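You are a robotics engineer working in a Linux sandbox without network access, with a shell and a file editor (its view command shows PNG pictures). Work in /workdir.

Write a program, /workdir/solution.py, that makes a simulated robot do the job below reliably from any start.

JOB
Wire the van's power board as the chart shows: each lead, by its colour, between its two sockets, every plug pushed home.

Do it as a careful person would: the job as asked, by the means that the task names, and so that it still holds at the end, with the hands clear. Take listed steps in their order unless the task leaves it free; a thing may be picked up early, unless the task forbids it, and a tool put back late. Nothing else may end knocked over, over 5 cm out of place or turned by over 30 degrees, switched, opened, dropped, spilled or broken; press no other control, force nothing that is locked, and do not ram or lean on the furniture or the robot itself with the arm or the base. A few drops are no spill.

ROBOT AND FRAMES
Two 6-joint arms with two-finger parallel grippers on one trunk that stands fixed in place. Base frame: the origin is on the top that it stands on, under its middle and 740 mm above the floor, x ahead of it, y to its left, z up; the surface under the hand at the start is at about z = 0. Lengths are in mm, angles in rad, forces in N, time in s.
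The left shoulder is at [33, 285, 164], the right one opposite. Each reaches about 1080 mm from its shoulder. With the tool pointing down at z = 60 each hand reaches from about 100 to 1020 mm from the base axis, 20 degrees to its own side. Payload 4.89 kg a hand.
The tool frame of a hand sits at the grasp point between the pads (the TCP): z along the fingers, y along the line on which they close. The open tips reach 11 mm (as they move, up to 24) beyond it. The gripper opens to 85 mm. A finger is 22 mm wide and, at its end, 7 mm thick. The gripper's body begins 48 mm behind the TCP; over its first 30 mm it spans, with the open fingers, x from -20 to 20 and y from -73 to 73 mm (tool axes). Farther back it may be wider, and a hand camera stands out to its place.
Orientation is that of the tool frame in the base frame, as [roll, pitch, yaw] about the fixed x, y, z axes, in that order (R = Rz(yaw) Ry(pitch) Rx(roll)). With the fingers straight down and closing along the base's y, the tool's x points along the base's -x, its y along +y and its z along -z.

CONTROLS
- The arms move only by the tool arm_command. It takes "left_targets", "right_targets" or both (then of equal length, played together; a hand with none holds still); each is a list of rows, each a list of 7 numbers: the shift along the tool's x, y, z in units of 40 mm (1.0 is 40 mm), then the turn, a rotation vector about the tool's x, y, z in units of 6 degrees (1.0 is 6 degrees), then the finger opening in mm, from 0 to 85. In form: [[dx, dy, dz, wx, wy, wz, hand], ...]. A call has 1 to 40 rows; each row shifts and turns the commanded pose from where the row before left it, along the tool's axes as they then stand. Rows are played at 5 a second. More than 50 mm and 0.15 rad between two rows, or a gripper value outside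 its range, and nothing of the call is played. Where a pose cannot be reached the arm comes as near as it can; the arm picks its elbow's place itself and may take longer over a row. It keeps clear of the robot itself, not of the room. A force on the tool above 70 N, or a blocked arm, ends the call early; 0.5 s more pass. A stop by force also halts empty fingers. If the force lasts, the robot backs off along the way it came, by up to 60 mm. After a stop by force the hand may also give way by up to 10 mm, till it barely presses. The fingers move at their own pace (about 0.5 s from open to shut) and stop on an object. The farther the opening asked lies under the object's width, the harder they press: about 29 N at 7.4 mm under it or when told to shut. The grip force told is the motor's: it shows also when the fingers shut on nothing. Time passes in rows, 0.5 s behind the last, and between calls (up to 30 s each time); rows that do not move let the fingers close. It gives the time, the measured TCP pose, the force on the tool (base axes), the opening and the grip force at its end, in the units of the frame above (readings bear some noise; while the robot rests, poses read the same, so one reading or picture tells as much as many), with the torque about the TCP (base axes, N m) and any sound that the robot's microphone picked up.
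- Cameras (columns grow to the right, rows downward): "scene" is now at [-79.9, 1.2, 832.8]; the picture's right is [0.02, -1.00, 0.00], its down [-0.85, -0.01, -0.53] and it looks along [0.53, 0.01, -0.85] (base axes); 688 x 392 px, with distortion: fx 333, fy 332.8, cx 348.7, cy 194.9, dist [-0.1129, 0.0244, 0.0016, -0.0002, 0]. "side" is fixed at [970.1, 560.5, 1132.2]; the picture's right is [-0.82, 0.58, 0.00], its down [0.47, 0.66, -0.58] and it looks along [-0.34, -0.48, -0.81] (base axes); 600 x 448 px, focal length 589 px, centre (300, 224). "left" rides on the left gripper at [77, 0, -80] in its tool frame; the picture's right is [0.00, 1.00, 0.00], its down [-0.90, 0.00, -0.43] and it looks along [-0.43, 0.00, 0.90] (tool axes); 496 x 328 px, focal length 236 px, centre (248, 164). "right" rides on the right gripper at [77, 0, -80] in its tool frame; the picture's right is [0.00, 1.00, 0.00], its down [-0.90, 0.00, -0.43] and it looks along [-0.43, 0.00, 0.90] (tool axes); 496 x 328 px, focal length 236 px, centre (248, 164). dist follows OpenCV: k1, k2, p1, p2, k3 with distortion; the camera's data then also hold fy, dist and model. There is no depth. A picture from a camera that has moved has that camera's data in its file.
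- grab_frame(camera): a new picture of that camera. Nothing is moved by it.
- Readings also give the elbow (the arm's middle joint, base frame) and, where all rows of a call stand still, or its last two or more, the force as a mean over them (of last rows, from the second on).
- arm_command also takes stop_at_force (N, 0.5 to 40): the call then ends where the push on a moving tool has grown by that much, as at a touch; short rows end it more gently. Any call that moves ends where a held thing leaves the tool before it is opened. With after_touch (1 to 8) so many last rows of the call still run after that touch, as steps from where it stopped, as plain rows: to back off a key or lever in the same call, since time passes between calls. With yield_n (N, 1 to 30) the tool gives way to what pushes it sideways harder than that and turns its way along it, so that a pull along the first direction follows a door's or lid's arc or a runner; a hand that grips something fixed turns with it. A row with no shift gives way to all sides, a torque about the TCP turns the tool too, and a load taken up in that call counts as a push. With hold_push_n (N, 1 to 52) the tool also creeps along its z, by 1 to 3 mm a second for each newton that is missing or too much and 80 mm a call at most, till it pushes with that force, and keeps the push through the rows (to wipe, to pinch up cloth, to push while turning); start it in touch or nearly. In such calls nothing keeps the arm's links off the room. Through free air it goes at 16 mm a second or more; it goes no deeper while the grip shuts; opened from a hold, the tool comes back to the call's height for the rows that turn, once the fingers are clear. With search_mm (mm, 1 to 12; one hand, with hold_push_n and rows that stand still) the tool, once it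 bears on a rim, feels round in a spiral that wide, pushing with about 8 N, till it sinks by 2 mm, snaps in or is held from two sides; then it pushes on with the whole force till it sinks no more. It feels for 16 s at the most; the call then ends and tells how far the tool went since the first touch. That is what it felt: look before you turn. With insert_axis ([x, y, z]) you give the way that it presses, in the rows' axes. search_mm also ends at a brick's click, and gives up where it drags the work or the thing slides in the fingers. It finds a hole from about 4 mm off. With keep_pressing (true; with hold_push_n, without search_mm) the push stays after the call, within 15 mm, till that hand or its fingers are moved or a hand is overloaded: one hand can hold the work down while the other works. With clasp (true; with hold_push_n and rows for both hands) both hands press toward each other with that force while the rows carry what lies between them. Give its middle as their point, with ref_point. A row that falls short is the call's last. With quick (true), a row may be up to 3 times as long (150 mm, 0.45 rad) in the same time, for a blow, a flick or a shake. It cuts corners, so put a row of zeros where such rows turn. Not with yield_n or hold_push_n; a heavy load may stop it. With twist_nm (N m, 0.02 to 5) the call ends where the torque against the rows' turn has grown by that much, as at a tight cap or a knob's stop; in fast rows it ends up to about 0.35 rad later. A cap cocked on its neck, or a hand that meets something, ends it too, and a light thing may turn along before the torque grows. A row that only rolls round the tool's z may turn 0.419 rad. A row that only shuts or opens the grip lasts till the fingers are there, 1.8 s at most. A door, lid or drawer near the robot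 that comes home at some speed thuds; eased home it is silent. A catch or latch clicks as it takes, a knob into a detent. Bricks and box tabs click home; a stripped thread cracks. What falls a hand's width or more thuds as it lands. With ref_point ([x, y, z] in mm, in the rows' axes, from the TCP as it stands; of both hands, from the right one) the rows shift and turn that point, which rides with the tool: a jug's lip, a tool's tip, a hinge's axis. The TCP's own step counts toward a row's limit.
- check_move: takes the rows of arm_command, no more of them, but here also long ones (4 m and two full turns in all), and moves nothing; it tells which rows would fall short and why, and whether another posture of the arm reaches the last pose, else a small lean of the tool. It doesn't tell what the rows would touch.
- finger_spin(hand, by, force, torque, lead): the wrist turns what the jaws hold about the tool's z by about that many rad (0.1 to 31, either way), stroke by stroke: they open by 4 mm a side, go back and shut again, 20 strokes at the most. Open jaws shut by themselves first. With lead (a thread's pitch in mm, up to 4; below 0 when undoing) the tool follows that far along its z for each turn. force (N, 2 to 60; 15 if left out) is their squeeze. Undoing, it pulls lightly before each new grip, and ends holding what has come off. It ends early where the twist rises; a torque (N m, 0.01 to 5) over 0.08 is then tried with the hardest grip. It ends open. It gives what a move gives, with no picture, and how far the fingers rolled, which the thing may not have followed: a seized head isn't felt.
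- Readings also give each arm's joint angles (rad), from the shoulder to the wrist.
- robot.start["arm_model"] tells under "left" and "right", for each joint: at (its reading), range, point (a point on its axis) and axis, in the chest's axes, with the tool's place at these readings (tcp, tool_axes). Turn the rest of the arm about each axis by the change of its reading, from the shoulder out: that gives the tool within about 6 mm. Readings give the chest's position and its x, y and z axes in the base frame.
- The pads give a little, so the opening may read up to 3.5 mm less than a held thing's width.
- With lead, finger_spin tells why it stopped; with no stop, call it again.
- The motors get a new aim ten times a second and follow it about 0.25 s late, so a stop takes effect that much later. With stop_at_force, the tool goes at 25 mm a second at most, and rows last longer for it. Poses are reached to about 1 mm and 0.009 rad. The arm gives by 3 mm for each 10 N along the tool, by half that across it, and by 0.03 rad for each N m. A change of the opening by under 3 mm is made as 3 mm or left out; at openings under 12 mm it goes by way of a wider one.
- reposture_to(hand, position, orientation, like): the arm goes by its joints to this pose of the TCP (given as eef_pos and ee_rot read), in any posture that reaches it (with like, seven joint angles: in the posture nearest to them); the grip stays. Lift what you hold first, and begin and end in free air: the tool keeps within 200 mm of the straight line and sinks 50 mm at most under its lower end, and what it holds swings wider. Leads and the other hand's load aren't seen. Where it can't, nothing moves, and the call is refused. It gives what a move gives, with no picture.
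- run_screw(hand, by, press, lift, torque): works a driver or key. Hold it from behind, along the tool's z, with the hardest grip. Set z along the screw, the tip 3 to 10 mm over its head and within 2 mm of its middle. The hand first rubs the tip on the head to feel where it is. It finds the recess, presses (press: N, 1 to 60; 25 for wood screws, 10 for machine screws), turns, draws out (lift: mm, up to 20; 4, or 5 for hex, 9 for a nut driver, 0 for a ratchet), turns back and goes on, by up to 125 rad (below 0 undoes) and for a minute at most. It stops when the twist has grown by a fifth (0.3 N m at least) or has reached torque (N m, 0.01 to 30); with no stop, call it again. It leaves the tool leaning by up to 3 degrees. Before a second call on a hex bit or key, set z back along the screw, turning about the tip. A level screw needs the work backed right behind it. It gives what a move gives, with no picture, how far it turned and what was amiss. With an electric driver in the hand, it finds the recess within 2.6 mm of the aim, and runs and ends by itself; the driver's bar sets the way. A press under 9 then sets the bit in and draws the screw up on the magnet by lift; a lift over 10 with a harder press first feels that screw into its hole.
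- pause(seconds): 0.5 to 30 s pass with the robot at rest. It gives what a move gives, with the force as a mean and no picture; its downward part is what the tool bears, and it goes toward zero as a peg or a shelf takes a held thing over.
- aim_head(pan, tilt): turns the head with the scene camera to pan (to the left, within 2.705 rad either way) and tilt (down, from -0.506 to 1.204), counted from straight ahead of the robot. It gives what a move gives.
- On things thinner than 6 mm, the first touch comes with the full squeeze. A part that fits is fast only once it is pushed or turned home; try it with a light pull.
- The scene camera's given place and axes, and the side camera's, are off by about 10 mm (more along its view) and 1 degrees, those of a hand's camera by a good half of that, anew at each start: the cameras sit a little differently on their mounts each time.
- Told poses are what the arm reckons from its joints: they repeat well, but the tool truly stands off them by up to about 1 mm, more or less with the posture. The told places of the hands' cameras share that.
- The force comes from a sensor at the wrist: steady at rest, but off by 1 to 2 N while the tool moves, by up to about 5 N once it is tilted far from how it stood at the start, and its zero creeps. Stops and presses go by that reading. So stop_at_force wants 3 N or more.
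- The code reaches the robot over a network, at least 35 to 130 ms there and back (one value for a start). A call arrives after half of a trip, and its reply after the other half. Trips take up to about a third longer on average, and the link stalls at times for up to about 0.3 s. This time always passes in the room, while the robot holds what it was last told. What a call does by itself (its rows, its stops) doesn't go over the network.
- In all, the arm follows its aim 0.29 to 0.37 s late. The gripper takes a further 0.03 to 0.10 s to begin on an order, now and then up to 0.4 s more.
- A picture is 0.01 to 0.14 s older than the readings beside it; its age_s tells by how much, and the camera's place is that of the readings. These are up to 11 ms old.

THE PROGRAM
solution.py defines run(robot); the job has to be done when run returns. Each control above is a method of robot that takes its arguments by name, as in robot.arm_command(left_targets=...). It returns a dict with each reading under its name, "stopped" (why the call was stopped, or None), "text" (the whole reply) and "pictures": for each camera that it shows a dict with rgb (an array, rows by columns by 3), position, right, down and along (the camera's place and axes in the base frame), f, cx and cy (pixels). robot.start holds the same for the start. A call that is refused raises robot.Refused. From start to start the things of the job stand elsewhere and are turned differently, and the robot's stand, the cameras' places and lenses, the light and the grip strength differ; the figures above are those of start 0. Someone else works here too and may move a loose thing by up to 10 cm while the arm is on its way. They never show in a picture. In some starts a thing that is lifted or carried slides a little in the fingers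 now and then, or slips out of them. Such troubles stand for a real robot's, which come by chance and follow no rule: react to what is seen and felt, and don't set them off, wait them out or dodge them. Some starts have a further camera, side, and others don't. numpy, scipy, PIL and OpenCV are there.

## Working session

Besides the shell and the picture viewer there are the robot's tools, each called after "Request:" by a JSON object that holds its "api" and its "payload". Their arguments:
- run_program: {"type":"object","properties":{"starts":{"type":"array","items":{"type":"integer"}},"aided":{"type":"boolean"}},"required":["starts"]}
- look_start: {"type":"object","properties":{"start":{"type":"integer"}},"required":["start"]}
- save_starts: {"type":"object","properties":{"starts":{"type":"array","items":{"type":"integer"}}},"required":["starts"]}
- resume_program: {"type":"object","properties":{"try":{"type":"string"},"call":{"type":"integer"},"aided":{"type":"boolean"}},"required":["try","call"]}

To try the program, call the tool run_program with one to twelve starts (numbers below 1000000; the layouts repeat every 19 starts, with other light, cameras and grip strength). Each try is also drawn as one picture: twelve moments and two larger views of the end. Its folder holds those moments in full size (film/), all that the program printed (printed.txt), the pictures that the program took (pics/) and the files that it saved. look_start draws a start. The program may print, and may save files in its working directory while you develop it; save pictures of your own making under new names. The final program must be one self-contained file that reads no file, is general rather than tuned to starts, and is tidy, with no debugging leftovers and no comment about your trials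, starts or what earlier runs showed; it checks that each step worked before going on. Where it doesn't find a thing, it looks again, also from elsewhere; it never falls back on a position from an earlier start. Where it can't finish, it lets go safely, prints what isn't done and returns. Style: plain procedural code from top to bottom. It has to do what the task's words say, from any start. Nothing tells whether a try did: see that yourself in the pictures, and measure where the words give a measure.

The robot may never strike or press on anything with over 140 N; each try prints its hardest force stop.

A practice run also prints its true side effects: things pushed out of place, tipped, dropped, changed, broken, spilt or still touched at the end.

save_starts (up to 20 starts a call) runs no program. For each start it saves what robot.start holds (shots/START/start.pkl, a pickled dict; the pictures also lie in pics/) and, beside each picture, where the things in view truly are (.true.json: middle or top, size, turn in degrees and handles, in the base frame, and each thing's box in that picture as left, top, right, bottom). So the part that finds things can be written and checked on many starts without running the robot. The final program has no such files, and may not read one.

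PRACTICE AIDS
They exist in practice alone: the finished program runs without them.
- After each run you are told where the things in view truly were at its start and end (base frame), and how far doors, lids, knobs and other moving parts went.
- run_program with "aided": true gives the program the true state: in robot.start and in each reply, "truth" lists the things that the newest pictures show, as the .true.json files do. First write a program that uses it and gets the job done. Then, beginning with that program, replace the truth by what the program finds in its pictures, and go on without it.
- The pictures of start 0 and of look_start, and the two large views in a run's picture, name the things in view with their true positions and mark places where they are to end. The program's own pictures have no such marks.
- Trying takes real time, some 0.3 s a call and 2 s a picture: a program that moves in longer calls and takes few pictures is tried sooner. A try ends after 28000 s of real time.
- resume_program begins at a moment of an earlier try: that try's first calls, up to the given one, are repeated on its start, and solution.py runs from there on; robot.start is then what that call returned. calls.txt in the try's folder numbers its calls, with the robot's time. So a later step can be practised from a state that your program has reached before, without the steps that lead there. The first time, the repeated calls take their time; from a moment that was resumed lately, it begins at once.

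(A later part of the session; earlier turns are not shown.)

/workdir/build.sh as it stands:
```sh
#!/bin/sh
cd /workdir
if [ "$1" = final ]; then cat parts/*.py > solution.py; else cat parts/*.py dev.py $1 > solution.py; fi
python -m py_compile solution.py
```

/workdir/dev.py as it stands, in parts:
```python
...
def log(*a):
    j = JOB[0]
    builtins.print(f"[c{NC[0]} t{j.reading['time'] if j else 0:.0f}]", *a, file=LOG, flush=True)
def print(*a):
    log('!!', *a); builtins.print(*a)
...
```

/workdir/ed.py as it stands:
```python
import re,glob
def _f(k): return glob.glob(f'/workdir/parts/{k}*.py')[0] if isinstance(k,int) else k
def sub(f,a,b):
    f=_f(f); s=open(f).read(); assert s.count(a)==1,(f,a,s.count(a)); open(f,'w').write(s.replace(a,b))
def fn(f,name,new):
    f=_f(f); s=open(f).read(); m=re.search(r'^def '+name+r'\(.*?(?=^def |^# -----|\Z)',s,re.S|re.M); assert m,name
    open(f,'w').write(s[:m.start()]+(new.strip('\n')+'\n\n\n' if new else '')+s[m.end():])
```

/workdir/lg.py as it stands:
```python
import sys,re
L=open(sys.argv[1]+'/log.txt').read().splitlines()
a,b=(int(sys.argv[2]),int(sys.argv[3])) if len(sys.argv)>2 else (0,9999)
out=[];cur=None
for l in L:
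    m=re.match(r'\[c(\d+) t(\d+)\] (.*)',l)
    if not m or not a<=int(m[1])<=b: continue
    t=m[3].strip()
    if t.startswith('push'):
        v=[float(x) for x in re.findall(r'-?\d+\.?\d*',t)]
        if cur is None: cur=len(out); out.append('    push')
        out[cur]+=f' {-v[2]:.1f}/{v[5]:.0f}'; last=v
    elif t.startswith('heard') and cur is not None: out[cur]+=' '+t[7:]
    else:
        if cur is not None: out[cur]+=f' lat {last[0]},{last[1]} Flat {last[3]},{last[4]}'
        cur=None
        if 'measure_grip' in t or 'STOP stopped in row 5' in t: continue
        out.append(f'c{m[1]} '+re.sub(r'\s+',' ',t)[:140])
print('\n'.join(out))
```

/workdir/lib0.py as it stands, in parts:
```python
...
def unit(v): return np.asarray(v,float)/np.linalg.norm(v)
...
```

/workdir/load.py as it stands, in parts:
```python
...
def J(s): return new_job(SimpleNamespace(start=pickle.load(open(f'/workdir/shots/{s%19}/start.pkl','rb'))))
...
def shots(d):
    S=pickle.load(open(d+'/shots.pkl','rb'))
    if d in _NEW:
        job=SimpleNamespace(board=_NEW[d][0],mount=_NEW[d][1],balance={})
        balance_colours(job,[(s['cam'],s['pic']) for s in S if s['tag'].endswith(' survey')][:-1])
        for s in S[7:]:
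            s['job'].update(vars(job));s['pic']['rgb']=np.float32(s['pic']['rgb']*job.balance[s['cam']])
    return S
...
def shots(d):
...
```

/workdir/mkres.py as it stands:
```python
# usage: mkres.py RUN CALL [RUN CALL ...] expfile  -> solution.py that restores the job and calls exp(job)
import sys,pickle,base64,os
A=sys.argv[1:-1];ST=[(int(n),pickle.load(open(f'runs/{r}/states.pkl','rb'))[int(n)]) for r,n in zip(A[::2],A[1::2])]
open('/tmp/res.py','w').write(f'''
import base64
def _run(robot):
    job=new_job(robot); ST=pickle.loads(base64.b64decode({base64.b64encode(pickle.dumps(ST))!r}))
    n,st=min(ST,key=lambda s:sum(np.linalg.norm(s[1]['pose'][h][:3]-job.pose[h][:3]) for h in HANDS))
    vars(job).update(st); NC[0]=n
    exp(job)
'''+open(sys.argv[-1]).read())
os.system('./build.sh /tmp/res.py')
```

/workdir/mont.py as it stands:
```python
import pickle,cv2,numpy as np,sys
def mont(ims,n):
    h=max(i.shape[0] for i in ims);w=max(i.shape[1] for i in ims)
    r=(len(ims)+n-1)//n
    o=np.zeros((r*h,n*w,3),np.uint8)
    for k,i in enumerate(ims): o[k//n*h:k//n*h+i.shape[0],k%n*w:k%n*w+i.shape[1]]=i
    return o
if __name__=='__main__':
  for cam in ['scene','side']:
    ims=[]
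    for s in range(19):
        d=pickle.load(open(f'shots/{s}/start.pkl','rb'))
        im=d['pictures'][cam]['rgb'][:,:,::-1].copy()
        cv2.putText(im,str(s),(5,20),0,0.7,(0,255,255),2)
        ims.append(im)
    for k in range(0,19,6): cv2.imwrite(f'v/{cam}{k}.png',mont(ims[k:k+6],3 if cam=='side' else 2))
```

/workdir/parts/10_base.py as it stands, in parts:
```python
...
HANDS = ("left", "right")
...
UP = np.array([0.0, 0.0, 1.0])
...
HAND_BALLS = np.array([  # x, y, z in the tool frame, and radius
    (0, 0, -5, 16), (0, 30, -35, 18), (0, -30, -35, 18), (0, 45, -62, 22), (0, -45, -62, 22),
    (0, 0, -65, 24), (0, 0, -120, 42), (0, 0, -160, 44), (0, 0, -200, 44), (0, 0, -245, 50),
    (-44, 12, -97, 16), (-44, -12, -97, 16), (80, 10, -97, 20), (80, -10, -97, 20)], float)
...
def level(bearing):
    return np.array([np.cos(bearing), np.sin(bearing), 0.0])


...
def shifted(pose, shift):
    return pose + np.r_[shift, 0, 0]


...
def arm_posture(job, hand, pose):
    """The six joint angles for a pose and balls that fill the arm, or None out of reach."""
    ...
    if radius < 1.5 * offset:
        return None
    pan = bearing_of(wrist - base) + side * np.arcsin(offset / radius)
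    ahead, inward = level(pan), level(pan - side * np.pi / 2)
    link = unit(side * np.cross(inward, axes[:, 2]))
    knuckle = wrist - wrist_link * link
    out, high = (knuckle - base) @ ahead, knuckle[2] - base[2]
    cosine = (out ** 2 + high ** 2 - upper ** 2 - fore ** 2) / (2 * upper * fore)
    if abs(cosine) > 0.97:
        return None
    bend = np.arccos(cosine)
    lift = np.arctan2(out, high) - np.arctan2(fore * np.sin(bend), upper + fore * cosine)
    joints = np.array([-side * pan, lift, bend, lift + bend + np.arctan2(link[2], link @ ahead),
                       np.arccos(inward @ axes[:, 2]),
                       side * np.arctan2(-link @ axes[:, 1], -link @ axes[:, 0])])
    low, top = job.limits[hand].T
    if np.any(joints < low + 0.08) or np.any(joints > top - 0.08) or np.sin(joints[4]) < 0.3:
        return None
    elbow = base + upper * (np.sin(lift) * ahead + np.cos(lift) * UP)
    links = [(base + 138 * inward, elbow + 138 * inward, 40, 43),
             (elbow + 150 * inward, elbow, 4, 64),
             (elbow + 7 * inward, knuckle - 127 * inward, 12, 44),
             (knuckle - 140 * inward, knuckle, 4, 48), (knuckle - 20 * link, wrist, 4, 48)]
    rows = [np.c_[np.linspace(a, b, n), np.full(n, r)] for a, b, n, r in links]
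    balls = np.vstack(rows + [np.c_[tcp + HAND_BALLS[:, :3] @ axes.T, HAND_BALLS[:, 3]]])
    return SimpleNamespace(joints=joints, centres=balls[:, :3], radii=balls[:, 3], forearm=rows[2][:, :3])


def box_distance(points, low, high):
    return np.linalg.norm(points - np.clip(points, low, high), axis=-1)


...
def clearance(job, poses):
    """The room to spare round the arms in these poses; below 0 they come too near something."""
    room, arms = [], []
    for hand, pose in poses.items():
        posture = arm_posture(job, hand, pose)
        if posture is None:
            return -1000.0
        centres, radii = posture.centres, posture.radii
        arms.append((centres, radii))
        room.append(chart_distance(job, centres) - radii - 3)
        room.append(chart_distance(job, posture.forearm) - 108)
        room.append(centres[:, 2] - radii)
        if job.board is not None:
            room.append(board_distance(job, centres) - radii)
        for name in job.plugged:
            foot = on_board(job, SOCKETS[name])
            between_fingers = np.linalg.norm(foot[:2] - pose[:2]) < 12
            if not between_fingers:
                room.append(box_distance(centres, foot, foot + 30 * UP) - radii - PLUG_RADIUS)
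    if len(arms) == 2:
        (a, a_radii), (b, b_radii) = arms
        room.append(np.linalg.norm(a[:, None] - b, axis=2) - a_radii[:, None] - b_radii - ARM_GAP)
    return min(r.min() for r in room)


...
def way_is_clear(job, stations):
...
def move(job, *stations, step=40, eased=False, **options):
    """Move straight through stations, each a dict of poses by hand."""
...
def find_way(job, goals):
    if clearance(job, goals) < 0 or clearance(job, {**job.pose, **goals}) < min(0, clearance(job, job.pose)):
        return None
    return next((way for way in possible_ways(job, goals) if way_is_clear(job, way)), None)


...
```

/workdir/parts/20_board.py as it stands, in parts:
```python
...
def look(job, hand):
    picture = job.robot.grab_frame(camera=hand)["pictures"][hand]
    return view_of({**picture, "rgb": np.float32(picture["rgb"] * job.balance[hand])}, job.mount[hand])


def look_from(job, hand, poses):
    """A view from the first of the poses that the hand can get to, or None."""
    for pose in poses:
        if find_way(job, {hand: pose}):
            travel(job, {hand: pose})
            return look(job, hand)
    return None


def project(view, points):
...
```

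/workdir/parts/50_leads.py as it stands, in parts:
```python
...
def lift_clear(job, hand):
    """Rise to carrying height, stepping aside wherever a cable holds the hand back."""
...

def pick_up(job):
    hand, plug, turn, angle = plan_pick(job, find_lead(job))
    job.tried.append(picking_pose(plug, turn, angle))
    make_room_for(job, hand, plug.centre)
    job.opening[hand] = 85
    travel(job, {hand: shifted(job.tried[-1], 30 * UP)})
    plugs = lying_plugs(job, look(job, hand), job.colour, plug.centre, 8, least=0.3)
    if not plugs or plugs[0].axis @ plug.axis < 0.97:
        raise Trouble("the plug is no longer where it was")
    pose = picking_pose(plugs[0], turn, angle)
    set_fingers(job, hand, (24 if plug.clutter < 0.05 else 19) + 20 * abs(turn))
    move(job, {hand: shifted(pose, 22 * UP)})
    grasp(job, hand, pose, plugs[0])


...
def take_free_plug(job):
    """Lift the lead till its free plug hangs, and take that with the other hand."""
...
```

```bash
cd /workdir && cat > t1.py <<'E'
exec(open('load.py').read())
import re,collections
O=pickle.load(open('runs/040_start0/body.pkl','rb'))
job=J(0)
bad=[];good=[]
for h,ps,t in O:
    rows=[int(x) for x in re.match(r'.*?row ([\d, ]+)',t)[1].replace(',',' ').split()] if 'body' in t else []
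    for i,p in enumerate(ps):
        a=arm_posture(job,h,p)
        if i+1 in rows: bad.append((h,a,re.search(r'short by ([\d.]+)',t)[1],i+1==rows[0]))
        elif not rows or i+1<rows[0]: good.append((h,a))
for h,a,s,f in bad:
    if f: print(h,a.joints,a.centres[39],a.centres[40],s)
print(len(good))
for x0 in range(-260,-60,20):
    d=lambda a:(np.hypot(a.centres[:,0]-x0,a.centres[:,1])-a.radii).min()
    g=sorted(d(a) for h,a in good);b=sorted(d(a) for h,a,s,f in bad)
    print(x0,np.array(g[:4]),np.array(b[-4:]),sum(np.array(g)<b[-1]))
E
python t1.py
```

```text
left [-1.3  -0.73  2.57  1.39  1.56  0.02] [117.37 110.51 481.34] [128.94 107.3  481.34] 33.0
right [-0.94 -0.77  2.57  1.47  1.64 -0.19] [  -1.95 -100.9   470.42] [  7.75 -93.83 470.42] 10.0
left [-1.37 -0.71  2.39  0.99  1.15  0.45] [139.04 121.11 486.79] [150.8  118.68 486.79] 16.0
left [-0.52 -0.71  2.51  1.26  1.25  0.49] [-113.33  163.17  486.18] [-107.42  152.73  486.18] 26.0
right [-0.79 -0.55  2.54  1.51  1.24 -2.59] [   1.72 -164.92  526.1 ] [  10.26 -156.49  526.1 ] 12.0
left [-1.18 -0.37  2.64  1.56  1.19  0.41] [128.32 224.31 559.95] [139.4  219.72 559.95] 23.0
right [-0.88 -0.4   2.4   1.27  1.37  0.22] [  60.1  -205.05  555.64] [  69.32 -197.36  555.64] 9.0
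right [-1.38 -0.74  2.66  1.6   1.24 -2.37] [ 139.83 -111.95  477.47] [ 151.61 -109.63  477.47] 38.0
left [-0.89 -0.48  2.47  1.32  1.23  0.4 ] [ 44.85 180.66 541.17] [ 54.21 173.15 541.17] 10.0
left [-0.4  -0.63  2.7   1.65  1.38  0.39] [-116.35  196.27  508.44] [-111.71  185.21  508.44] 17.0
left [-1.01 -0.57  2.66  1.66  1.38  0.4 ] [ 56.17 153.07 522.48] [ 66.35 146.72 522.48] 4.0
right [-0.31 -0.65  2.78  2.5   1.79  0.53] [-141.42 -210.49  503.35] [-137.75 -199.06  503.35] 5.0
right [-1.16 -0.7   2.32  0.92  1.35  0.26] [  76.88 -115.33  490.25] [  87.86 -110.51  490.25] 25.0
right [-0.96 -0.88  2.58  1.45  1.55  0.08] [-16.12 -73.29 435.19] [ -6.32 -66.37 435.19] 15.0
5743
-260 [ 96.02 106.77 110.76 112.36] [308.84 316.55 333.29 336.77] 4622
-240 [ 86.94  96.1   96.84 102.41] [292.01 303.13 316.27 322.44] 4611
-220 [80.09 84.33 87.32 90.37] [275.53 290.33 299.55 308.64] 4584
-200 [73.6  75.78 80.12 80.79] [260.68 278.22 283.19 295.42] 4564
-180 [65.09 72.06 74.26 74.83] [247.63 266.88 267.22 282.86] 4533
-160 [59.27 61.4  66.58 68.38] [234.45 251.71 256.39 271.01] 4487
-140 [48.49 56.53 56.79 62.45] [222.07 236.74 246.84 259.97] 4424
-120 [37.9  46.9  47.62 55.33] [209.48 222.37 238.3  249.82] 4348
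-100 [30.41 34.43 39.97 41.63] [196.04 208.72 230.88 240.64] 4240
-80 [23.86 26.8  30.22 36.03] [184.59 195.89 223.55 232.53] 4111
```

```bash
cd /workdir && cat >> t1.py <<'E'
print('self')
def ds(a,I,Jx):
    return (np.linalg.norm(a.centres[I][:,None]-a.centres[Jx],axis=2)-a.radii[I][:,None]-a.radii[Jx]).min()
for nm,I,Jx in (('hand-upper',slice(64,78),slice(0,40)),('wrist-upper',slice(56,64),slice(0,40)),('hand-sh',slice(64,78),slice(0,1))):
    g=sorted(ds(a,I,Jx) for h,a in good);b=[ds(a,I,Jx) for h,a,s,f in bad if f]
    print(nm,np.array(g[:6]),np.array(b),sum(np.array(g)<max(b)))
def db(h,a):
    b=job.base[h]; c=a.centres[64:]; return (box_distance(c,b*(1,1,0),b+60*UP)-a.radii[64:]).min()
g=sorted(db(h,a) for h,a in good);b=[db(h,a) for h,a,s,f in bad if f]
print(np.array(g[:6]),np.array(b))
E
python t1.py | sed -n '/self/,$p'
```

```text
self
hand-upper [35.13 47.47 47.5  51.67 53.61 56.13] [22.89 29.68 40.63 23.78 54.58 39.77 59.24 28.67 51.24 10.8  27.83 89.57 32.78 22.18] 64
wrist-upper [36.31 39.87 42.06 43.24 48.24 49.87] [113.66 110.58 173.66 135.18 120.04  87.33 164.98  80.67 144.93  65.12  79.7   28.49 193.57 108.81] 995
hand-sh [35.13 47.5  48.41 53.61 56.13 56.9 ] [25.73 30.41 42.44 23.78 54.58 39.77 59.24 28.67 51.24 10.8  27.83 89.57 34.9  23.26] 61
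[112.24 113.02 116.04 120.68 125.47 126.33] [116.41  97.17 160.31 150.89 174.02 163.51 162.35 163.34 169.99 134.85 146.03 182.15 133.34 121.18]
```

```bash
cd /workdir && cat > t2.py <<'E'
exec(open('t1.py').read().split("for h,a,s,f in bad:")[0])
S=pickle.load(open('runs/039_start218/states.pkl','rb'))
a218=arm_posture(job,'left',S[176]['pose']['left'])
B=[(h,a,float(s)) for h,a,s,f in bad if f and a.joints[2]<2.75]+[('left',a218,31.)]
res=[]
for k in range(120,260,10):
  for dz in (-30,0,30,60):
    for up in (0,40,80):
        def d(h,a):
            b=job.base[h]; inw=(a.centres[0]-b)/138; u=unit(a.centres[39]-a.centres[0])
            c=b+k*inw+dz*UP+up*u
            return (np.linalg.norm(a.centres[56:]-c,axis=1)-a.radii[56:]).min()
        b=np.array([d(h,a) for h,a,s in B]); g=np.sort([d(h,a) for h,a in good[::1] if a.joints[1]<-.2])
        res.append((int((g<b.max()).sum()),k,dz,up,b.round(),g[:4].round()))
for r in sorted(res,key=lambda r:r[0])[:6]: print(r)
print([s for h,a,s in B])
E
python t2.py
```

```text
(3, 180, -30, 0, array([76., 94., 91., 69., 98., 71., 95., 71., 92., 54., 74., 91., 91., 90.]), array([79., 93., 94., 98.]))
(4, 190, -30, 0, array([80., 97., 87., 66., 98., 72., 95., 73., 90., 55., 74., 90., 95., 93.]), array([75., 94., 96., 98.]))
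(5, 170, -30, 0, array([72., 92., 96., 70., 98., 70., 96., 69., 92., 55., 75., 92., 87., 88.]), array([83., 90., 94., 98.]))
(6, 150, -30, 0, array([ 67.,  90., 103.,  73., 101.,  70.,  99.,  70.,  95.,  61.,  79.,  96.,  83.,  87.]), array([88., 94., 96., 98.]))
(6, 160, -30, 0, array([ 69.,  90., 100.,  71.,  99.,  70.,  97.,  69.,  93.,  58.,  77.,  94.,  85.,  87.]), array([88., 89., 96., 96.]))
(6, 160, 0, 0, array([69., 80., 76., 60., 96., 80., 96., 68., 89., 43., 62., 69., 67., 84.]), array([76., 80., 91., 91.]))
[33.0, 10.0, 16.0, 26.0, 12.0, 23.0, 9.0, 38.0, 10.0, 17.0, 4.0, 25.0, 15.0, 31.0]
```

```bash
cd /workdir && cat > e.py <<'E'
exec(open('ed.py').read())
sub(1,"    if abs(cosine) > 0.97:","    if not -0.92 < cosine < 0.97:")
sub(1,"""    return SimpleNamespace(joints=joints, centres=balls[:, :3], radii=balls[:, 3], forearm=rows[2][:, :3])""",
"""    return SimpleNamespace(joints=joints, centres=balls[:, :3], radii=balls[:, 3], forearm=rows[2][:, :3],
                           shoulder=base + 180 * inward - 30 * UP, hand=balls[-len(HAND_BALLS):])""")
sub(1,"""        room.append(centres[:, 2] - radii)
""","""        room.append(np.linalg.norm(posture.hand[:, :3] - posture.shoulder, axis=1) - posture.hand[:, 3] - 104)
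        room.append(centres[:, 2] - radii)
""")
fn(2,'look_from','''
def look_from(job, hand, poses):
    """A view from the first of the poses that the hand can get to, or None."""
    for pose in poses:
        way = find_way(job, {hand: pose})
        if way and not move(job, *way):
            return look(job, hand)
    return None
''')
E
python e.py; python lg.py runs/039_start222 450 640 | grep -v "^c[0-9]* pick_up" | cut -c1-170 | head -90
```

```text
    push 3.1/7 4.0/9 4.5/11 5.1/13 5.7/16 snap 8.7/13 9.6/15 lat 0.0,0.0 Flat -1.8,3.7
c457 gain 3.8
c457 in [ 0.4 -0.5 -8.8] w 14.1
c457 depth 9.5 home
c464 plugs [ 433.7 -445.6] s0.64 c0.31 [ 438.2 -466.8] s0.58 c0.58
c469 STOP stopped in row 3 (right hand): the force on the tool changed by as much as was a ['f', 'grasp', 'move']
c471 grasp right width 37.6 0.1 at [ 433.4 -447. 4.8] [ 57.1 -20. ] err [ 0.8 1.8 -0.5] [-0.8 -0.7 -0.2]
c471 !! blue lead: the fingers met something
c474 plugs [ 432.6 -447.3] s0.67 c0.34
c479 STOP stopped in row 3 (right hand): the force on the tool changed by as much as was a ['f', 'grasp', 'move']
c481 grasp right width 37.6 0.0 at [ 433.5 -447.2 6.5] [ 56.3 -30. ] err [-1.6 0.3 -1.4] [-0.1 -0.8 -0.1]
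c481 !! blue lead: the fingers met something
c484 plugs [ 432.8 -446.4] s0.67 c0.33
c489 STOP stopped in row 3 (right hand): the force on the tool changed by as much as was a ['f', 'grasp', 'move']
c491 grasp right width 37.2 0.1 at [ 433.6 -446.9 4.8] [ 56.6 -20. ] err [0.3 0.7 0.2] [-0.4 -0. 0.3]
c491 !! blue lead: the fingers met something
c494 plugs [ 432.8 -447. ] s0.67 c0.34
c499 STOP stopped in row 3 (right hand): the force on the tool changed by as much as was a ['f', 'grasp', 'move']
c501 grasp right width 37.2 0.0 at [ 433.3 -447.6 6.5] [ 56.6 -30. ] err [-1.1 0.2 -0.5] [-0.7 -0.2 -0.4]
c501 !! blue lead: the fingers met something
c504 plugs [ 432.8 -446.7] s0.67 c0.34
c509 STOP stopped in row 3 (right hand): the force on the tool changed by as much as was a ['f', 'grasp', 'move']
c511 grasp right width 37.2 0.1 at [ 433.7 -446.9 4.8] [ 56.7 -20. ] err [0.6 1. 0.8] [-0.2 -0.1 -0.4]
c511 !! blue lead: the fingers met something
c514 plugs [ 432.6 -446.4] s0.67 c0.34
c519 STOP stopped in row 3 (right hand): the force on the tool changed by as much as was a ['f', 'grasp', 'move']
c521 grasp right width 45.6 0.1 at [ 433.9 -446.6 4.8] [ 81.8 -20. ] err [ 0.5 -0.3 -0.9] [-0.1 0.3 -0. ]
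c521 !! blue lead: the fingers met something
c525 plugs [662.3 84.8] s0.75 c0.00 [618.9 78.7] s0.75 c0.00
c531 grasp left width 14.1 35.3 at [662.6 84.6 10.5] [-82.3 60. ] err [-0. -0.5 -0.8] [ 0.1 -0.2 0.6]
c532 take_free_plug white shot 85
c539 hangs [ 7.1 -0.1 0.5] [-0.9 1.8] [52.9 65.1]
c543 grasp right width 12.8 35.6 at [496.7 99.9 209.8] [270. -33.] err [ 3.3 -0.9 -0.7] [ 0.2 0.3 -0.4]
c544 plug_in white right B shot 88
c546 true-believed grip right [-0.9 1.1 -0.8] tilt 1 shot 88
c547 true-believed grip left [-0.3 0.3 -0.6] tilt 1 shot 89
c551 touch 0.1
    push -1.2/0 0.7/1 1.6/3 2.2/5 2.6/6 3.5/8 4.3/11 5.1/14 5.6/17 snap 8.7/13 9.5/18 lat 0.0,0.0 Flat -2.1,1.1
c566 gain 3.8
c566 in [ 0.7 -0.6 -9.3] w 12.8
c566 depth 9.4 home
c570 plug_in white left FAN shot 91
c572 true-believed grip left [-1. -0.3 -0.4] tilt 1 shot 91
c577 touch 0.4
    push 0.1/-1 0.6/1 1.6/3 2.7/5 3.5/6 4.2/9 5.0/12 5.5/14 6.9/14 snap 8.7/14 9.7/14 lat 0.0,0.0 Flat 0.9,-0.2
c592 gain 2.7
c592 in [ 0.1 -0.1 -9.1] w 14.1
c592 depth 9.6 home
c599 plugs [517.5 119.3] s0.82 c0.00 [561. 124.1] s0.82 c0.00
c605 grasp left width 14.1 36.0 at [517.9 119.1 10.5] [-83.6 60. ] err [ 0.8 -0.6 -1.1] [-0.4 -0.4 -0.3]
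c606 take_free_plug red shot 96
c613 hangs [ 2.9 -0.5 -6.7] [0.1 4. ] [72.7 72.7]
c617 grasp right width 14.1 35.7 at [492.2 99.7 202.8] [270. -33.] err [-0.1 -1.2 0.9] [ 1. 0.4 -0.5]
c618 plug_in red left IN shot 99
c620 true-believed grip left [-0.6 -0.4 -0.4] tilt 1 shot 99
c621 true-believed grip right [-0.7 0.6 0.1] tilt 1 shot 100
c625 touch 0.2
    push -0.3/0 0.5/1 1.6/3 2.6/4 3.1/6 4.0/8 5.2/10 5.5/11 snap 8.2/11 9.4/11 lat 0.0,0.0 Flat -1.0,0.9
c639 gain 3.8
c639 in [ 0.1 0.2 -9. ] w 14.1
c639 depth 9.3 home
```

View /workdir/runs/039_start222/film.png

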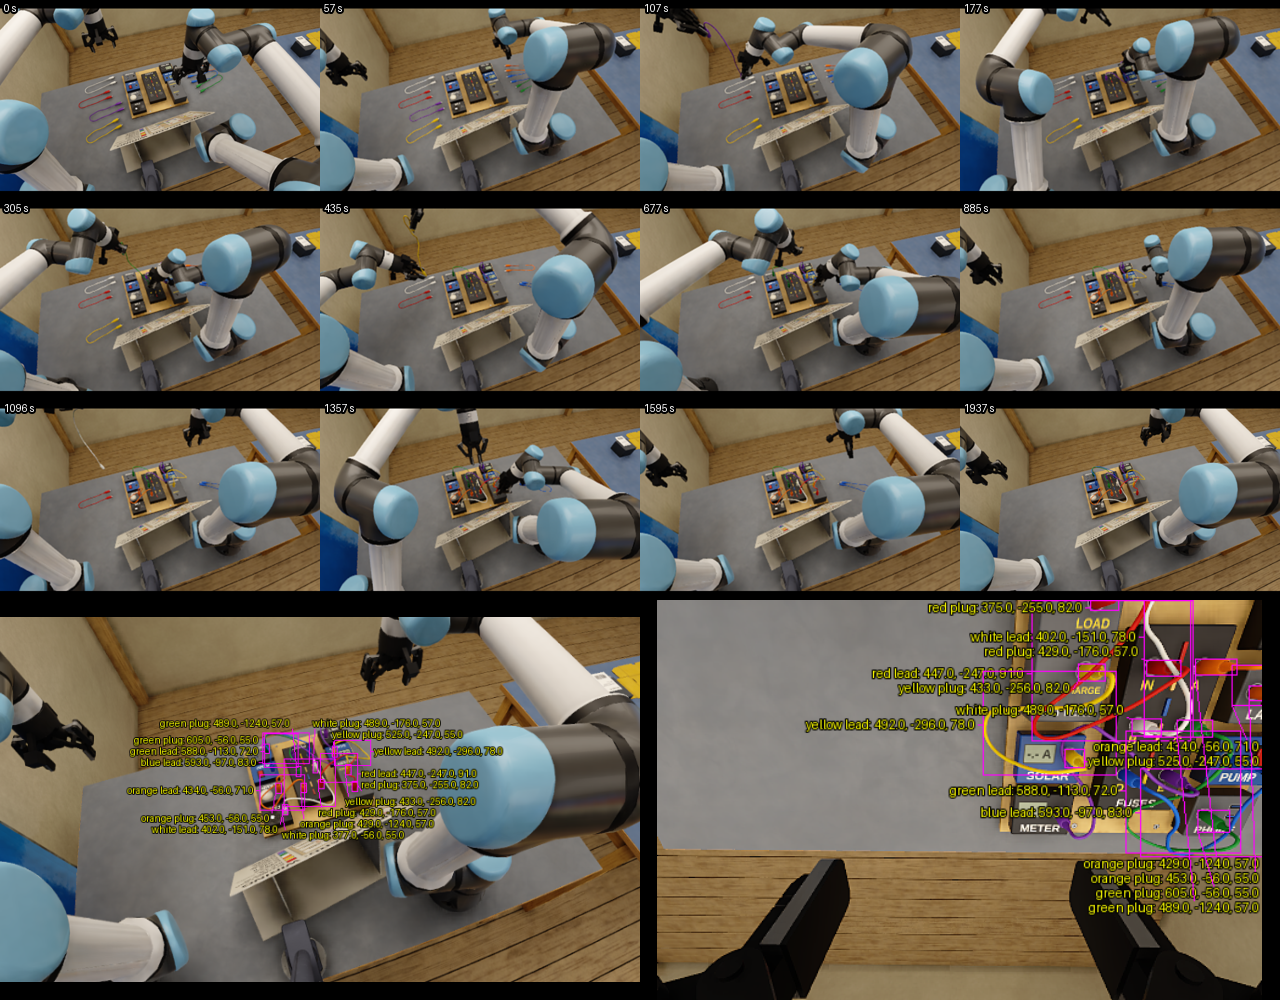

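```bash
cd /workdir && cat > t2.py <<'E'
import re,glob,numpy as np
R=[]
for f in sorted(glob.glob('runs/0[23]*/log.txt')):
    L=open(f).read().splitlines();P=None
    for i,l in enumerate(L):
        if '   plugs' in l: P=[(np.array(a.split(),float),float(c)) for a,c in re.findall(r'\[([-\d. ]+)\] s[\d.]+ c([\d.]+)',l)]
        m=re.search(r'grasp (\w+) width ([\d.]+) [\d.]+ at \[([-\d. ]+)\] \[([-\d. ]+)\]',l)
        if m and P:
            p=np.array(m[3].split(),float)
            if p[2]<15:
                c=min(P,key=lambda q:np.linalg.norm(q[0]-p[:2]))[1]
                R.append((f[5:-8],l.split()[0][1:],c,float(m[2])<16,float(m[4].split()[1]),p[:2].round(),len(P)))
            P=None
for lo,hi in ((0,.02),(.02,.05),(.05,.1),(.1,.2),(.2,.3),(.3,1)):
    x=[r[3] for r in R if lo<=r[2]<hi]; print(lo,hi,len(x),sum(x))
last=None
for r in R:
    if (r[2]>=.1 or not r[3]) and not (r[0]=='039_start222' and last==r[0]): print(*r)
    last=r[0] if r[2]>.1 else None
E
python t2.py | head -70
```

```text
0 0.02 315 315
0.02 0.05 3 3
0.05 0.1 1 1
0.1 0.2 3 1
0.2 0.3 3 0
0.3 1 19 0
029_start13 c422 0.1 True -20.0 [ 442. -437.] 2
039_start214 c556 0.22 False 60.0 [520. 319.] 2
039_start215 c220 0.44 False 60.0 [384. 302.] 2
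039_start215 c230 0.44 False 0.0 [382. 303.] 2
039_start215 c240 0.45 False 30.0 [383. 303.] 2
039_start215 c250 0.39 False 60.0 [375. 322.] 2
039_start217 c370 0.24 False 0.0 [ 494. -379.] 2
039_start217 c380 0.24 False 30.0 [ 494. -380.] 2
039_start217 c390 0.18 False 30.0 [ 493. -379.] 2
039_start222 c471 0.31 False -20.0 [ 433. -447.] 2
039_start222 c684 0.35 False -30.0 [ 433. -448.] 2
```

```bash
cd /workdir && cat > e.py <<'E'
exec(open('ed.py').read())
sub(5,"def pick_up(job):",'''def land_in_line(job, hand, pose, plug):
    """Set the fingers down on bare table in line with a plug, to plough their way to it from there."""
    way = plug.axis * np.sign(np.sin(pose[4] + 1e-3) * level(pose[3]) @ plug.axis)
    for back in (35, 50, -35, -50):
        above, spot = ({hand: shifted(pose, height * UP - back * way)} for height in (22, 1.5))
        if way_is_clear(job, [above, spot]):
            move(job, above, step=20)
            if not move(job, spot, step=4, stop_at_force=5):
                return
            move(job, above, step=20)
    move(job, {hand: shifted(pose, 22 * UP)}, step=20)


def pick_up(job):''')
sub(5,"""    grasp(job, hand, pose, plugs[0])
""","""    if plug.clutter > 0.1:
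        land_in_line(job, hand, pose, plugs[0])
    grasp(job, hand, pose, plugs[0])
""")
E
python e.py; cat > exp_p.py <<'E'
_grasp2=grasp
def grasp(job,hand,pose,plug):
    log('   from',(job.pose[hand]-pose)[:3]); look(job,hand)
    try: _grasp2(job,hand,pose,plug)
    finally: look(job,hand)
def exp(job):
    for h in HANDS: lift_clear(job,h)
    job.overviews=[]
    for i in range(4):
        try:
            for h in HANDS: lift_clear(job,h)
            pick_up(job); lift_clear(job,*job.held); take_free_plug(job); break
        except Trouble as t:
            print(t)
            if job.held: break
E
python lg.py runs/039_start222 457 464; python lg.py runs/039_start215 205 222;  python lg.py runs/039_start217 355 372; python - <<'E'
import pickle
S=pickle.load(open('/workdir/runs/039_start222/states.pkl','rb'))
for c in range(457,465): print(c,S[c]['colour'],S[c]['held'].keys())
E
```

```text
c457 gain 3.8
c457 in [ 0.4 -0.5 -8.8] w 14.1
c457 depth 9.5 home
c461 pick_up blue shot 71
c464 plugs [ 433.7 -445.6] s0.64 c0.31 [ 438.2 -466.8] s0.58 c0.58
    push 9.6/12 lat 0.0,0.0 Flat 0.5,0.5
c206 gain 1.7
c206 in [-0.7 0.4 -8.8] w 13.5
c206 depth 9.6 home
c210 pick_up yellow shot 37
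c213 plugs [378.5 316.2] s0.74 c0.50 [382.8 303. ] s0.67 c0.44
c218 STOP stopped in row 3 (left hand): the force on the tool changed by as much as was as ['f', 'grasp', 'move']
c220 grasp left width 37.5 0.0 at [383.5 302.4 10.5] [-153. 60.] err [-0.5 0.8 -0.2] [ 0.1 -0.8 -0.5]
c220 !! yellow lead: the fingers met something
c221 pick_up yellow shot 39
    push 9.7/14 lat 0.0,0.0 Flat -0.1,0.2
c356 gain 2.4
c356 in [-0.3 0.7 -9. ] w 14.1
c356 depth 9.7 home
c360 pick_up blue shot 56
c363 plugs [ 483.6 -361.2] s0.75 c0.40 [ 495. -379.9] s0.74 c0.24
c368 STOP stopped in row 3 (right hand): the force on the tool changed by as much as was a ['f', 'grasp', 'move']
c370 grasp right width 40.5 0.0 at [ 493.8 -379. 1. ] [-24.9 0. ] err [-1.1 0.3 1. ] [0.1 0.6 0. ]
c370 !! blue lead: the fingers met something
c371 pick_up blue shot 58
457 orange dict_keys([])
458 orange dict_keys([])
459 orange dict_keys([])
460 blue dict_keys([])
461 blue dict_keys([])
462 blue dict_keys([])
463 blue dict_keys([])
464 blue dict_keys([])
```

```bash
cd /workdir; python mkres.py 039_start222 461 039_start215 210 039_start217 360 exp_p.py
```

```text
(no output)
```

Request:
{"api": "resume_program", "payload": {"try": "039_start222", "call": 461, "aided": true}}

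```text
start 222: the program ran to its end; ended at 953 s after 37 calls; force stops 0; side effects: pw blue lead a is still touched; pw blue lead b is still touched; picture: runs/041_start222/film.png
truly, at the start (base frame, mm): red lead middle [528.0, 228.0, 3.0]; red plug middle [561.0, 125.0, 7.0], turned 6.0 degrees; red plug middle [517.0, 120.0, 7.0], turned -173.0 degrees; yellow lead middle [309.0, 205.0, 3.0]; yellow plug middle [357.0, 108.0, 7.0], turned -165.0 degrees; yellow plug middle [314.0, 97.0, 7.0], turned 14.0 degrees; orange lead middle [559.0, -518.0, 3.0]; orange plug middle [606.0, -421.0, 7.0], turned 165.0 degrees; orange plug middle [564.0, -408.0, 7.0], turned 173.0 degrees; white lead middle [625.0, 187.0, 3.0]; white plug middle [663.0, 85.0, 7.0], turned 8.0 degrees; white plug middle [619.0, 79.0, 7.0], turned -170.0 degrees; green lead middle [438.0, -527.0, 4.0]; green plug middle [430.0, -420.0, 7.0], turned -167.0 degrees; green plug middle [389.0, -428.0, 7.0], turned -165.0 degrees; blue lead middle [492.0, -510.0, 4.0]
truly, at the end (base frame, mm): red lead middle [528.0, 228.0, 3.0]; red plug middle [561.0, 125.0, 7.0], turned 6.0 degrees; red plug middle [517.0, 120.0, 7.0], turned -173.0 degrees; yellow lead middle [490.0, -297.0, 77.0]; yellow plug middle [433.0, -256.0, 82.0], turned 42.0 degrees; yellow plug middle [525.0, -246.0, 55.0], turned -126.0 degrees; orange lead middle [439.0, -54.0, 71.0]; orange plug middle [429.0, -124.0, 57.0], turned -138.0 degrees; orange plug middle [453.0, -56.0, 55.0], turned -143.0 degrees; white lead middle [625.0, 187.0, 3.0]; white plug middle [663.0, 85.0, 7.0], turned 8.0 degrees; white plug middle [619.0, 79.0, 7.0], turned -170.0 degrees; green lead middle [589.0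, -114.0, 73.0]; green plug middle [605.0, -56.0, 55.0], turned 135.0 degrees; green plug middle [489.0, -124.0, 57.0], turned -58.0 degrees; blue lead middle [541.0, -123.0, 353.0]
```

```bash
cd /workdir; python lg.py runs/041_start222; cat > sh.py <<'E'
exec(open('load.py').read())
S=pickle.load(open(sys.argv[1]+'/shots.pkl','rb'))
I=[int(i) for i in sys.argv[2:]] or range(len(S))
print([(i,S[i]['tag'],S[i]['call']) for i in I])
ims=[np.uint8(np.clip(S[i]['pic']['rgb'],0,255)) for i in I]
while len(ims)%3: ims.append(0*ims[0])
cv2.imwrite('/tmp/m.png',np.vstack([np.hstack(ims[k:k+3]) for k in range(0,len(ims),3)])[...,::-1])
E
python sh.py runs/041_start222
```

```text
c461 pick_up blue shot 0
c461 survey_table blue shot 0
c473 plugs [ 433.4 -446. ] s0.71 c0.33 [ 440.6 -465. ] s0.69 c0.53
c479 from [19.4 29.1 1.5]
c482 grasp right width 14.1 35.4 at [ 433.6 -447.1 6.5] [ 56.3 -30. ] err [ 0.9 2.1 -0.2] [-0.6 0.4 -0.2]
c484 take_free_plug blue shot 8
c491 hangs [-5.7 19. 26.6] [-1.4 -4.1] [79.2 79. ]
c493 from [-0.2 25.1 -0.1]
c496 grasp left width 14.1 36.0 at [483.8 118.9 236.5] [ 90. -33.] err [ 1.2 -1.6 -0.4] [ 0.2 -0.2 -0.1]
c498 END real 1799
[(0, 'blue survey_table', 464), (1, 'blue survey_table', 466), (2, 'blue survey_table', 469), (3, 'blue survey_table', 471), (4, 'blue find_lead', 473), (5, 'blue pick_up', 475), (6, 'blue pick_up', 480), (7, 'blue pick_up', 483), (8, 'blue take_free_plug', 489), (9, 'blue take_free_plug', 491), (10, 'blue take_free_plug', 493), (11, 'blue take_free_plug', 494), (12, 'blue take_free_plug', 497)]
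```

View /tmp/m.png

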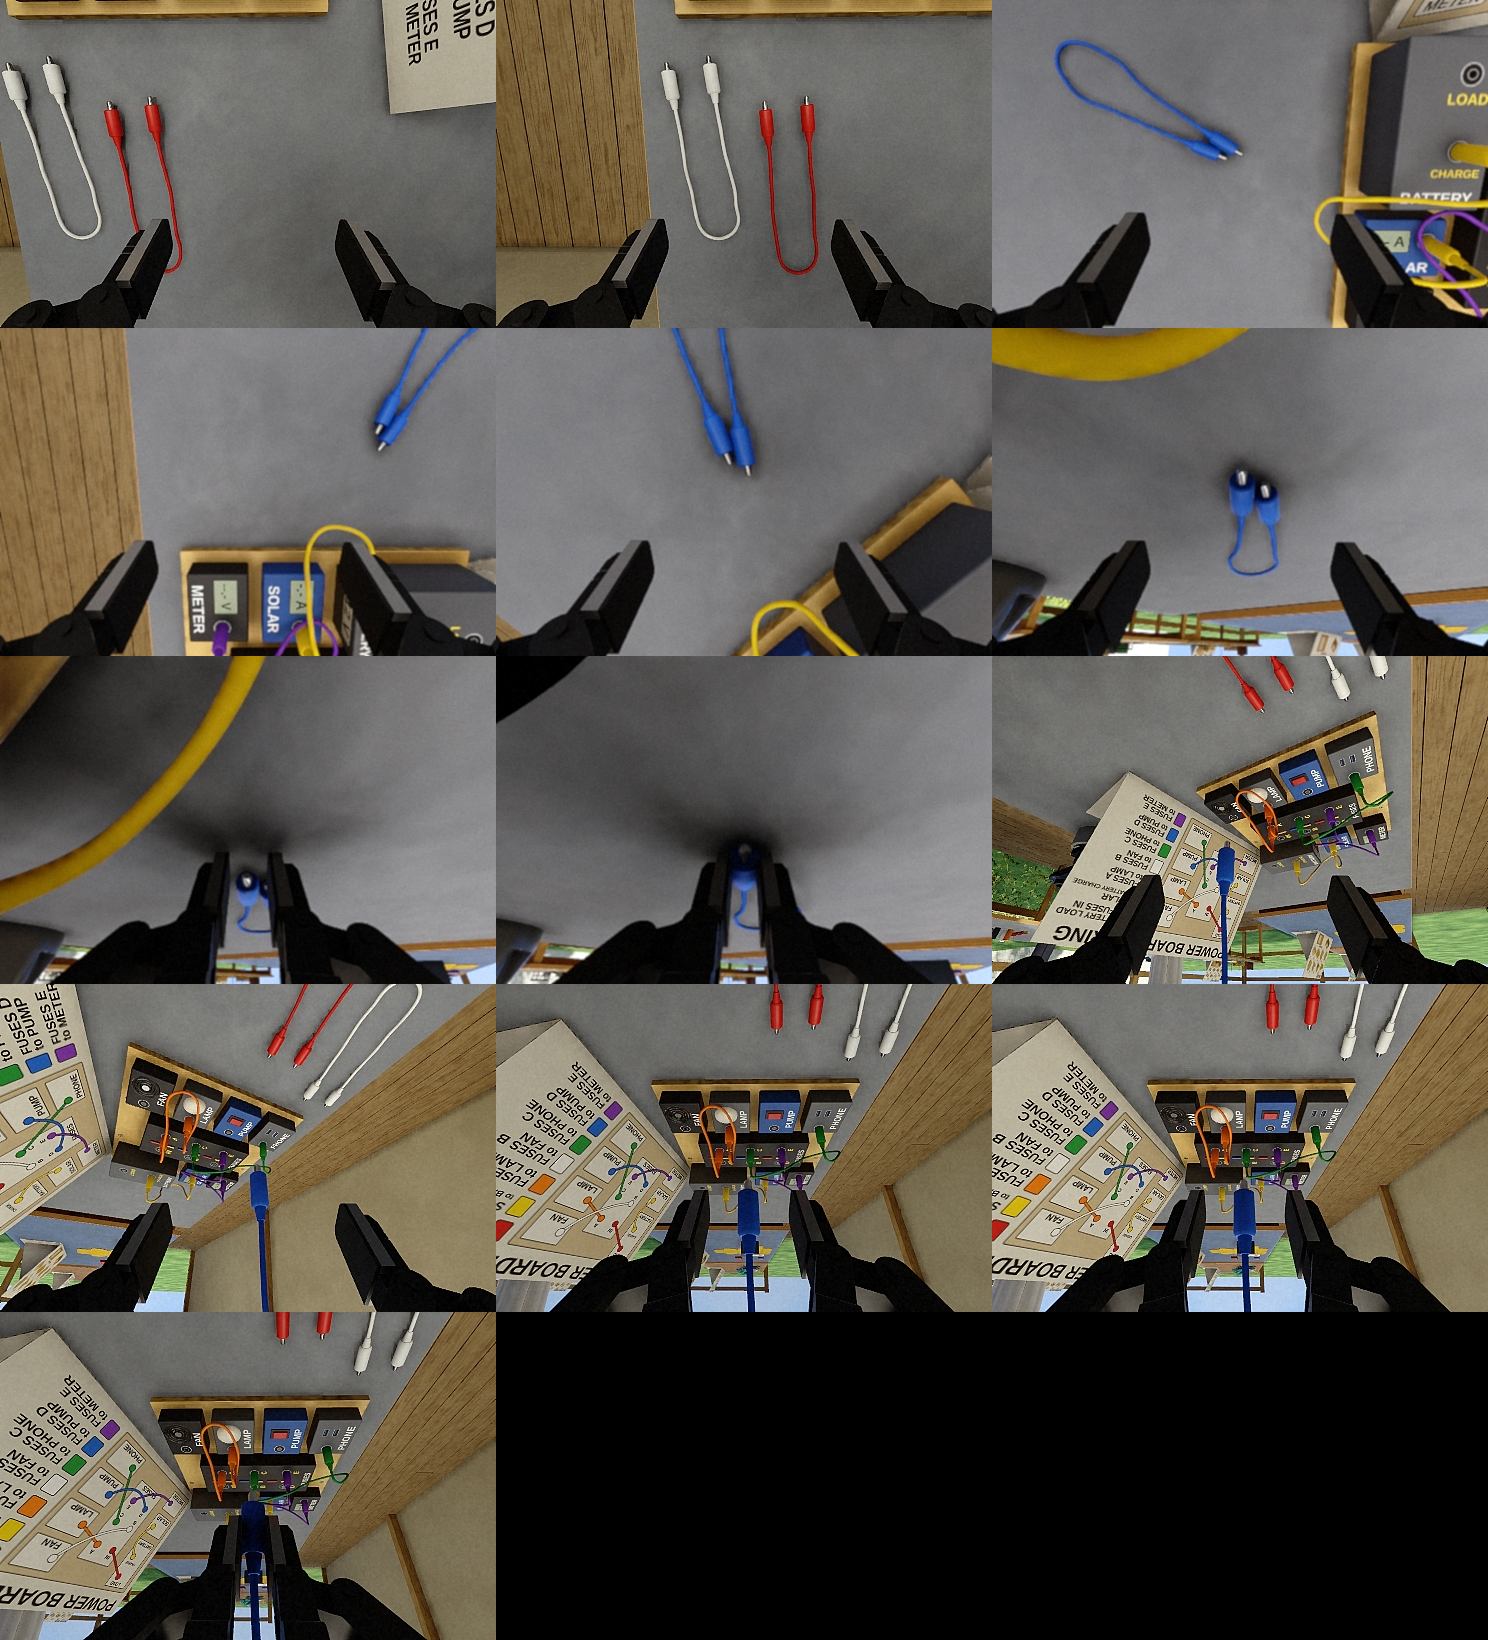

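```bash
cd /workdir; (python fake.py 0 1 2 3 4 5 6 7 8 9 > /tmp/f1.txt 2>&1 & python fake.py 10 11 12 13 14 15 16 17 18 > /tmp/f2.txt 2>&1; wait); cut -c1-200 /tmp/f1.txt /tmp/f2.txt | head -60
```

```text
0 -50.0 pu:l60[lE60, rMETER60] gr:r60[rC60, lPHONE60] ye:l60[lSOLAR60, rCHARGE60] or:r60[rA60, lLAMP60] bl:r60[rD60, lPUMP60] wh:l60[rB60, lFAN60] re:l60[lIN60, rLOAD60] sim 476 193 cpu 8
1 -50.0 pu:l60[lE60, rMETER60] gr:r0[rC60, lPHONE60] ye:l60[lSOLAR60, rCHARGE60] or:r60[rA60, lLAMP60] bl:r60[rD60, lPUMP60] wh:l60[rB60, lFAN60] re:l60[lIN60, rLOAD60] sim 495 203 cpu 9
2 -50.0 pu:l60[lE60, rMETER60] gr:r0[rC60, lPHONE60] ye:l60[lSOLAR60, rCHARGE60] or:r60[rA60, lLAMP60] bl:r60[rD60, lPUMP60] wh:l60[rB60, lFAN60] re:l60[lIN60, rLOAD60] sim 495 204 cpu 9
3 50.0 pu:l60[lE60, rMETER60] gr:r60[rC60, lPHONE60] ye:l0[lSOLAR60, rCHARGE60] or:r60[rA60, lLAMP60] bl:r60[rD60, lPUMP60] wh:l60[rB60, lFAN60] re:l60[lIN60, rLOAD80] sim 499 204 cpu 9
4 50.0 pu:l60[lE60, rMETER60] gr:r0[rC60, lPHONE60] ye:l0[lSOLAR60, rCHARGE60] or:r0[rA60, lLAMP60] bl:r0[rD60, lPUMP60] wh:l60[rB60, lFAN60] re:l60[lIN60, rLOAD80] sim 539 231 cpu 10
5 50.0 pu:l60[lE60, rMETER60] gr:r0[rC60, lPHONE60] ye:l60[lSOLAR60, rCHARGE60] or:r0[rA60, lLAMP60] bl:r0[rD60, lPUMP60] wh:l60[rB60, lFAN60] re:l60[lIN60, rLOAD80] sim 522 222 cpu 9
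6 50.0 pu:l60[lE60, rMETER60] gr:r0[rC60, lPHONE60] ye:l60[lSOLAR60, rCHARGE60] or:r60[rA60, lLAMP60] bl:r60[rD60, lPUMP60] wh:l60[rB60, lFAN60] re:l60[lIN60, rLOAD80] sim 497 203 cpu 9
7 -50.0 pu:l60[lE60, rMETER60] gr:r60[rC60, lPHONE60] ye:l60[lSOLAR60, rCHARGE60] or:r60[rA60, lLAMP60] bl:r60[rD60, lPUMP60] wh:l60[rB60, lFAN80] re:l60[lIN60, rLOAD60] sim 474 193 cpu 8
8 -100.0 pu:l60[lE60, rMETER60] gr:r60[rC60, lPHONE60] ye:l0[lSOLAR60, rCHARGE60] or:r60[rA60, lLAMP60] bl:r60[rD60, lPUMP60] wh:l60[rB60, lFAN60] re:l60[lIN60, rLOAD60] sim 493 204 cpu 9
9 50.0 pu:l60[lE60, rMETER60] gr:r60[rC60, lPHONE60] ye:l0[lSOLAR60, rCHARGE60] or:r60[rA60, lLAMP60] bl:r60[rD60, lPUMP60] wh:l60[rB60, lFAN60] re:l60[lIN60, rLOAD60] sim 497 204 cpu 9
10 -50.0 pu:l60[lE60, rMETER60] gr:r0[rC60, lPHONE60] ye:l60[lSOLAR60, rCHARGE60] or:r0[rA60, lLAMP60] bl:r0[rD60, lPUMP60] wh:l60[rB60, lFAN60] re:l60[lIN60, rLOAD80] sim 517 221 cpu 9
11 -50.0 pu:l60[lE60, rMETER60] gr:r60[rC60, lPHONE60] ye:l60[lSOLAR60, rCHARGE60] or:r60[rA60, lLAMP60] bl:r60[rD60, lPUMP60] wh:l60[rB60, lFAN80] re:l60[lIN60, rLOAD60] sim 477 194 cpu 9
12 50.0 pu:l60[lE60, rMETER60] gr:r0[rC60, lPHONE60] ye:l60[lSOLAR60, rCHARGE60] or:r60[rA60, lLAMP60] bl:r60[rD60, lPUMP60] wh:l60[rB60, lFAN60] re:l60[lIN60, rLOAD60] sim 497 204 cpu 9
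13 -150.0 pu:l60[lE60, rMETER20] gr:r-20[rC60, lPHONE60] ye:l0[lSOLAR60, rCHARGE60] or:r-30[rA60, lLAMP60] bl:r-20[rD60, lPUMP60] wh:l60[rB60, lFAN60] re:l60[lIN60, rLOAD80] sim 541 231 cpu 10
14 0.0 pu:l60[lE60, rMETER60] gr:r60[rC60, lPHONE60] ye:l60[lSOLAR60, rCHARGE60] or:r60[rA60, lLAMP60] bl:r60[rD60, lPUMP60] wh:l60[rB60, lFAN60] re:l60[lIN60, rLOAD60] sim 473 192 cpu 8
15 -50.0 pu:l60[lE60, rMETER60] gr:r60[rC60, lPHONE60] ye:l60[lSOLAR60, rCHARGE60] or:r60[rA60, lLAMP60] bl:r60[rD60, lPUMP60] wh:l60[rB60, lFAN80] re:l60[lIN60, rLOAD60] sim 477 194 cpu 8
16 -50.0 pu:l60[lE60, rMETER60] gr:r0[rC60, lPHONE60] ye:l0[lSOLAR60, rCHARGE80] or:r0[rA60, lLAMP60] bl:r0[rD60, lPUMP60] wh:l60[rB60, lFAN60] re:l60[lIN60, rLOAD100] sim 539 232 cpu 10
17 -100.0 pu:l60[lE60, rMETER60] gr:r0[rC60, lPHONE60] ye:l60[lSOLAR60, rCHARGE60] or:r-20[rA60, lLAMP60] bl:r0[rD60, lPUMP60] wh:l60[rB60, lFAN60] re:l60[lIN60, rLOAD80] sim 517 220 cpu 10
18 50.0 pu:l60[lE60, rMETER60] gr:r60[rC60, lPHONE60] ye:l60[lSOLAR60, rCHARGE80] or:r0[rA60, lLAMP60] bl:r60[rD60, lPUMP60] wh:l60[rB60, lFAN60] re:l60[lIN60, rLOAD100] sim 487 201 cpu 9
```

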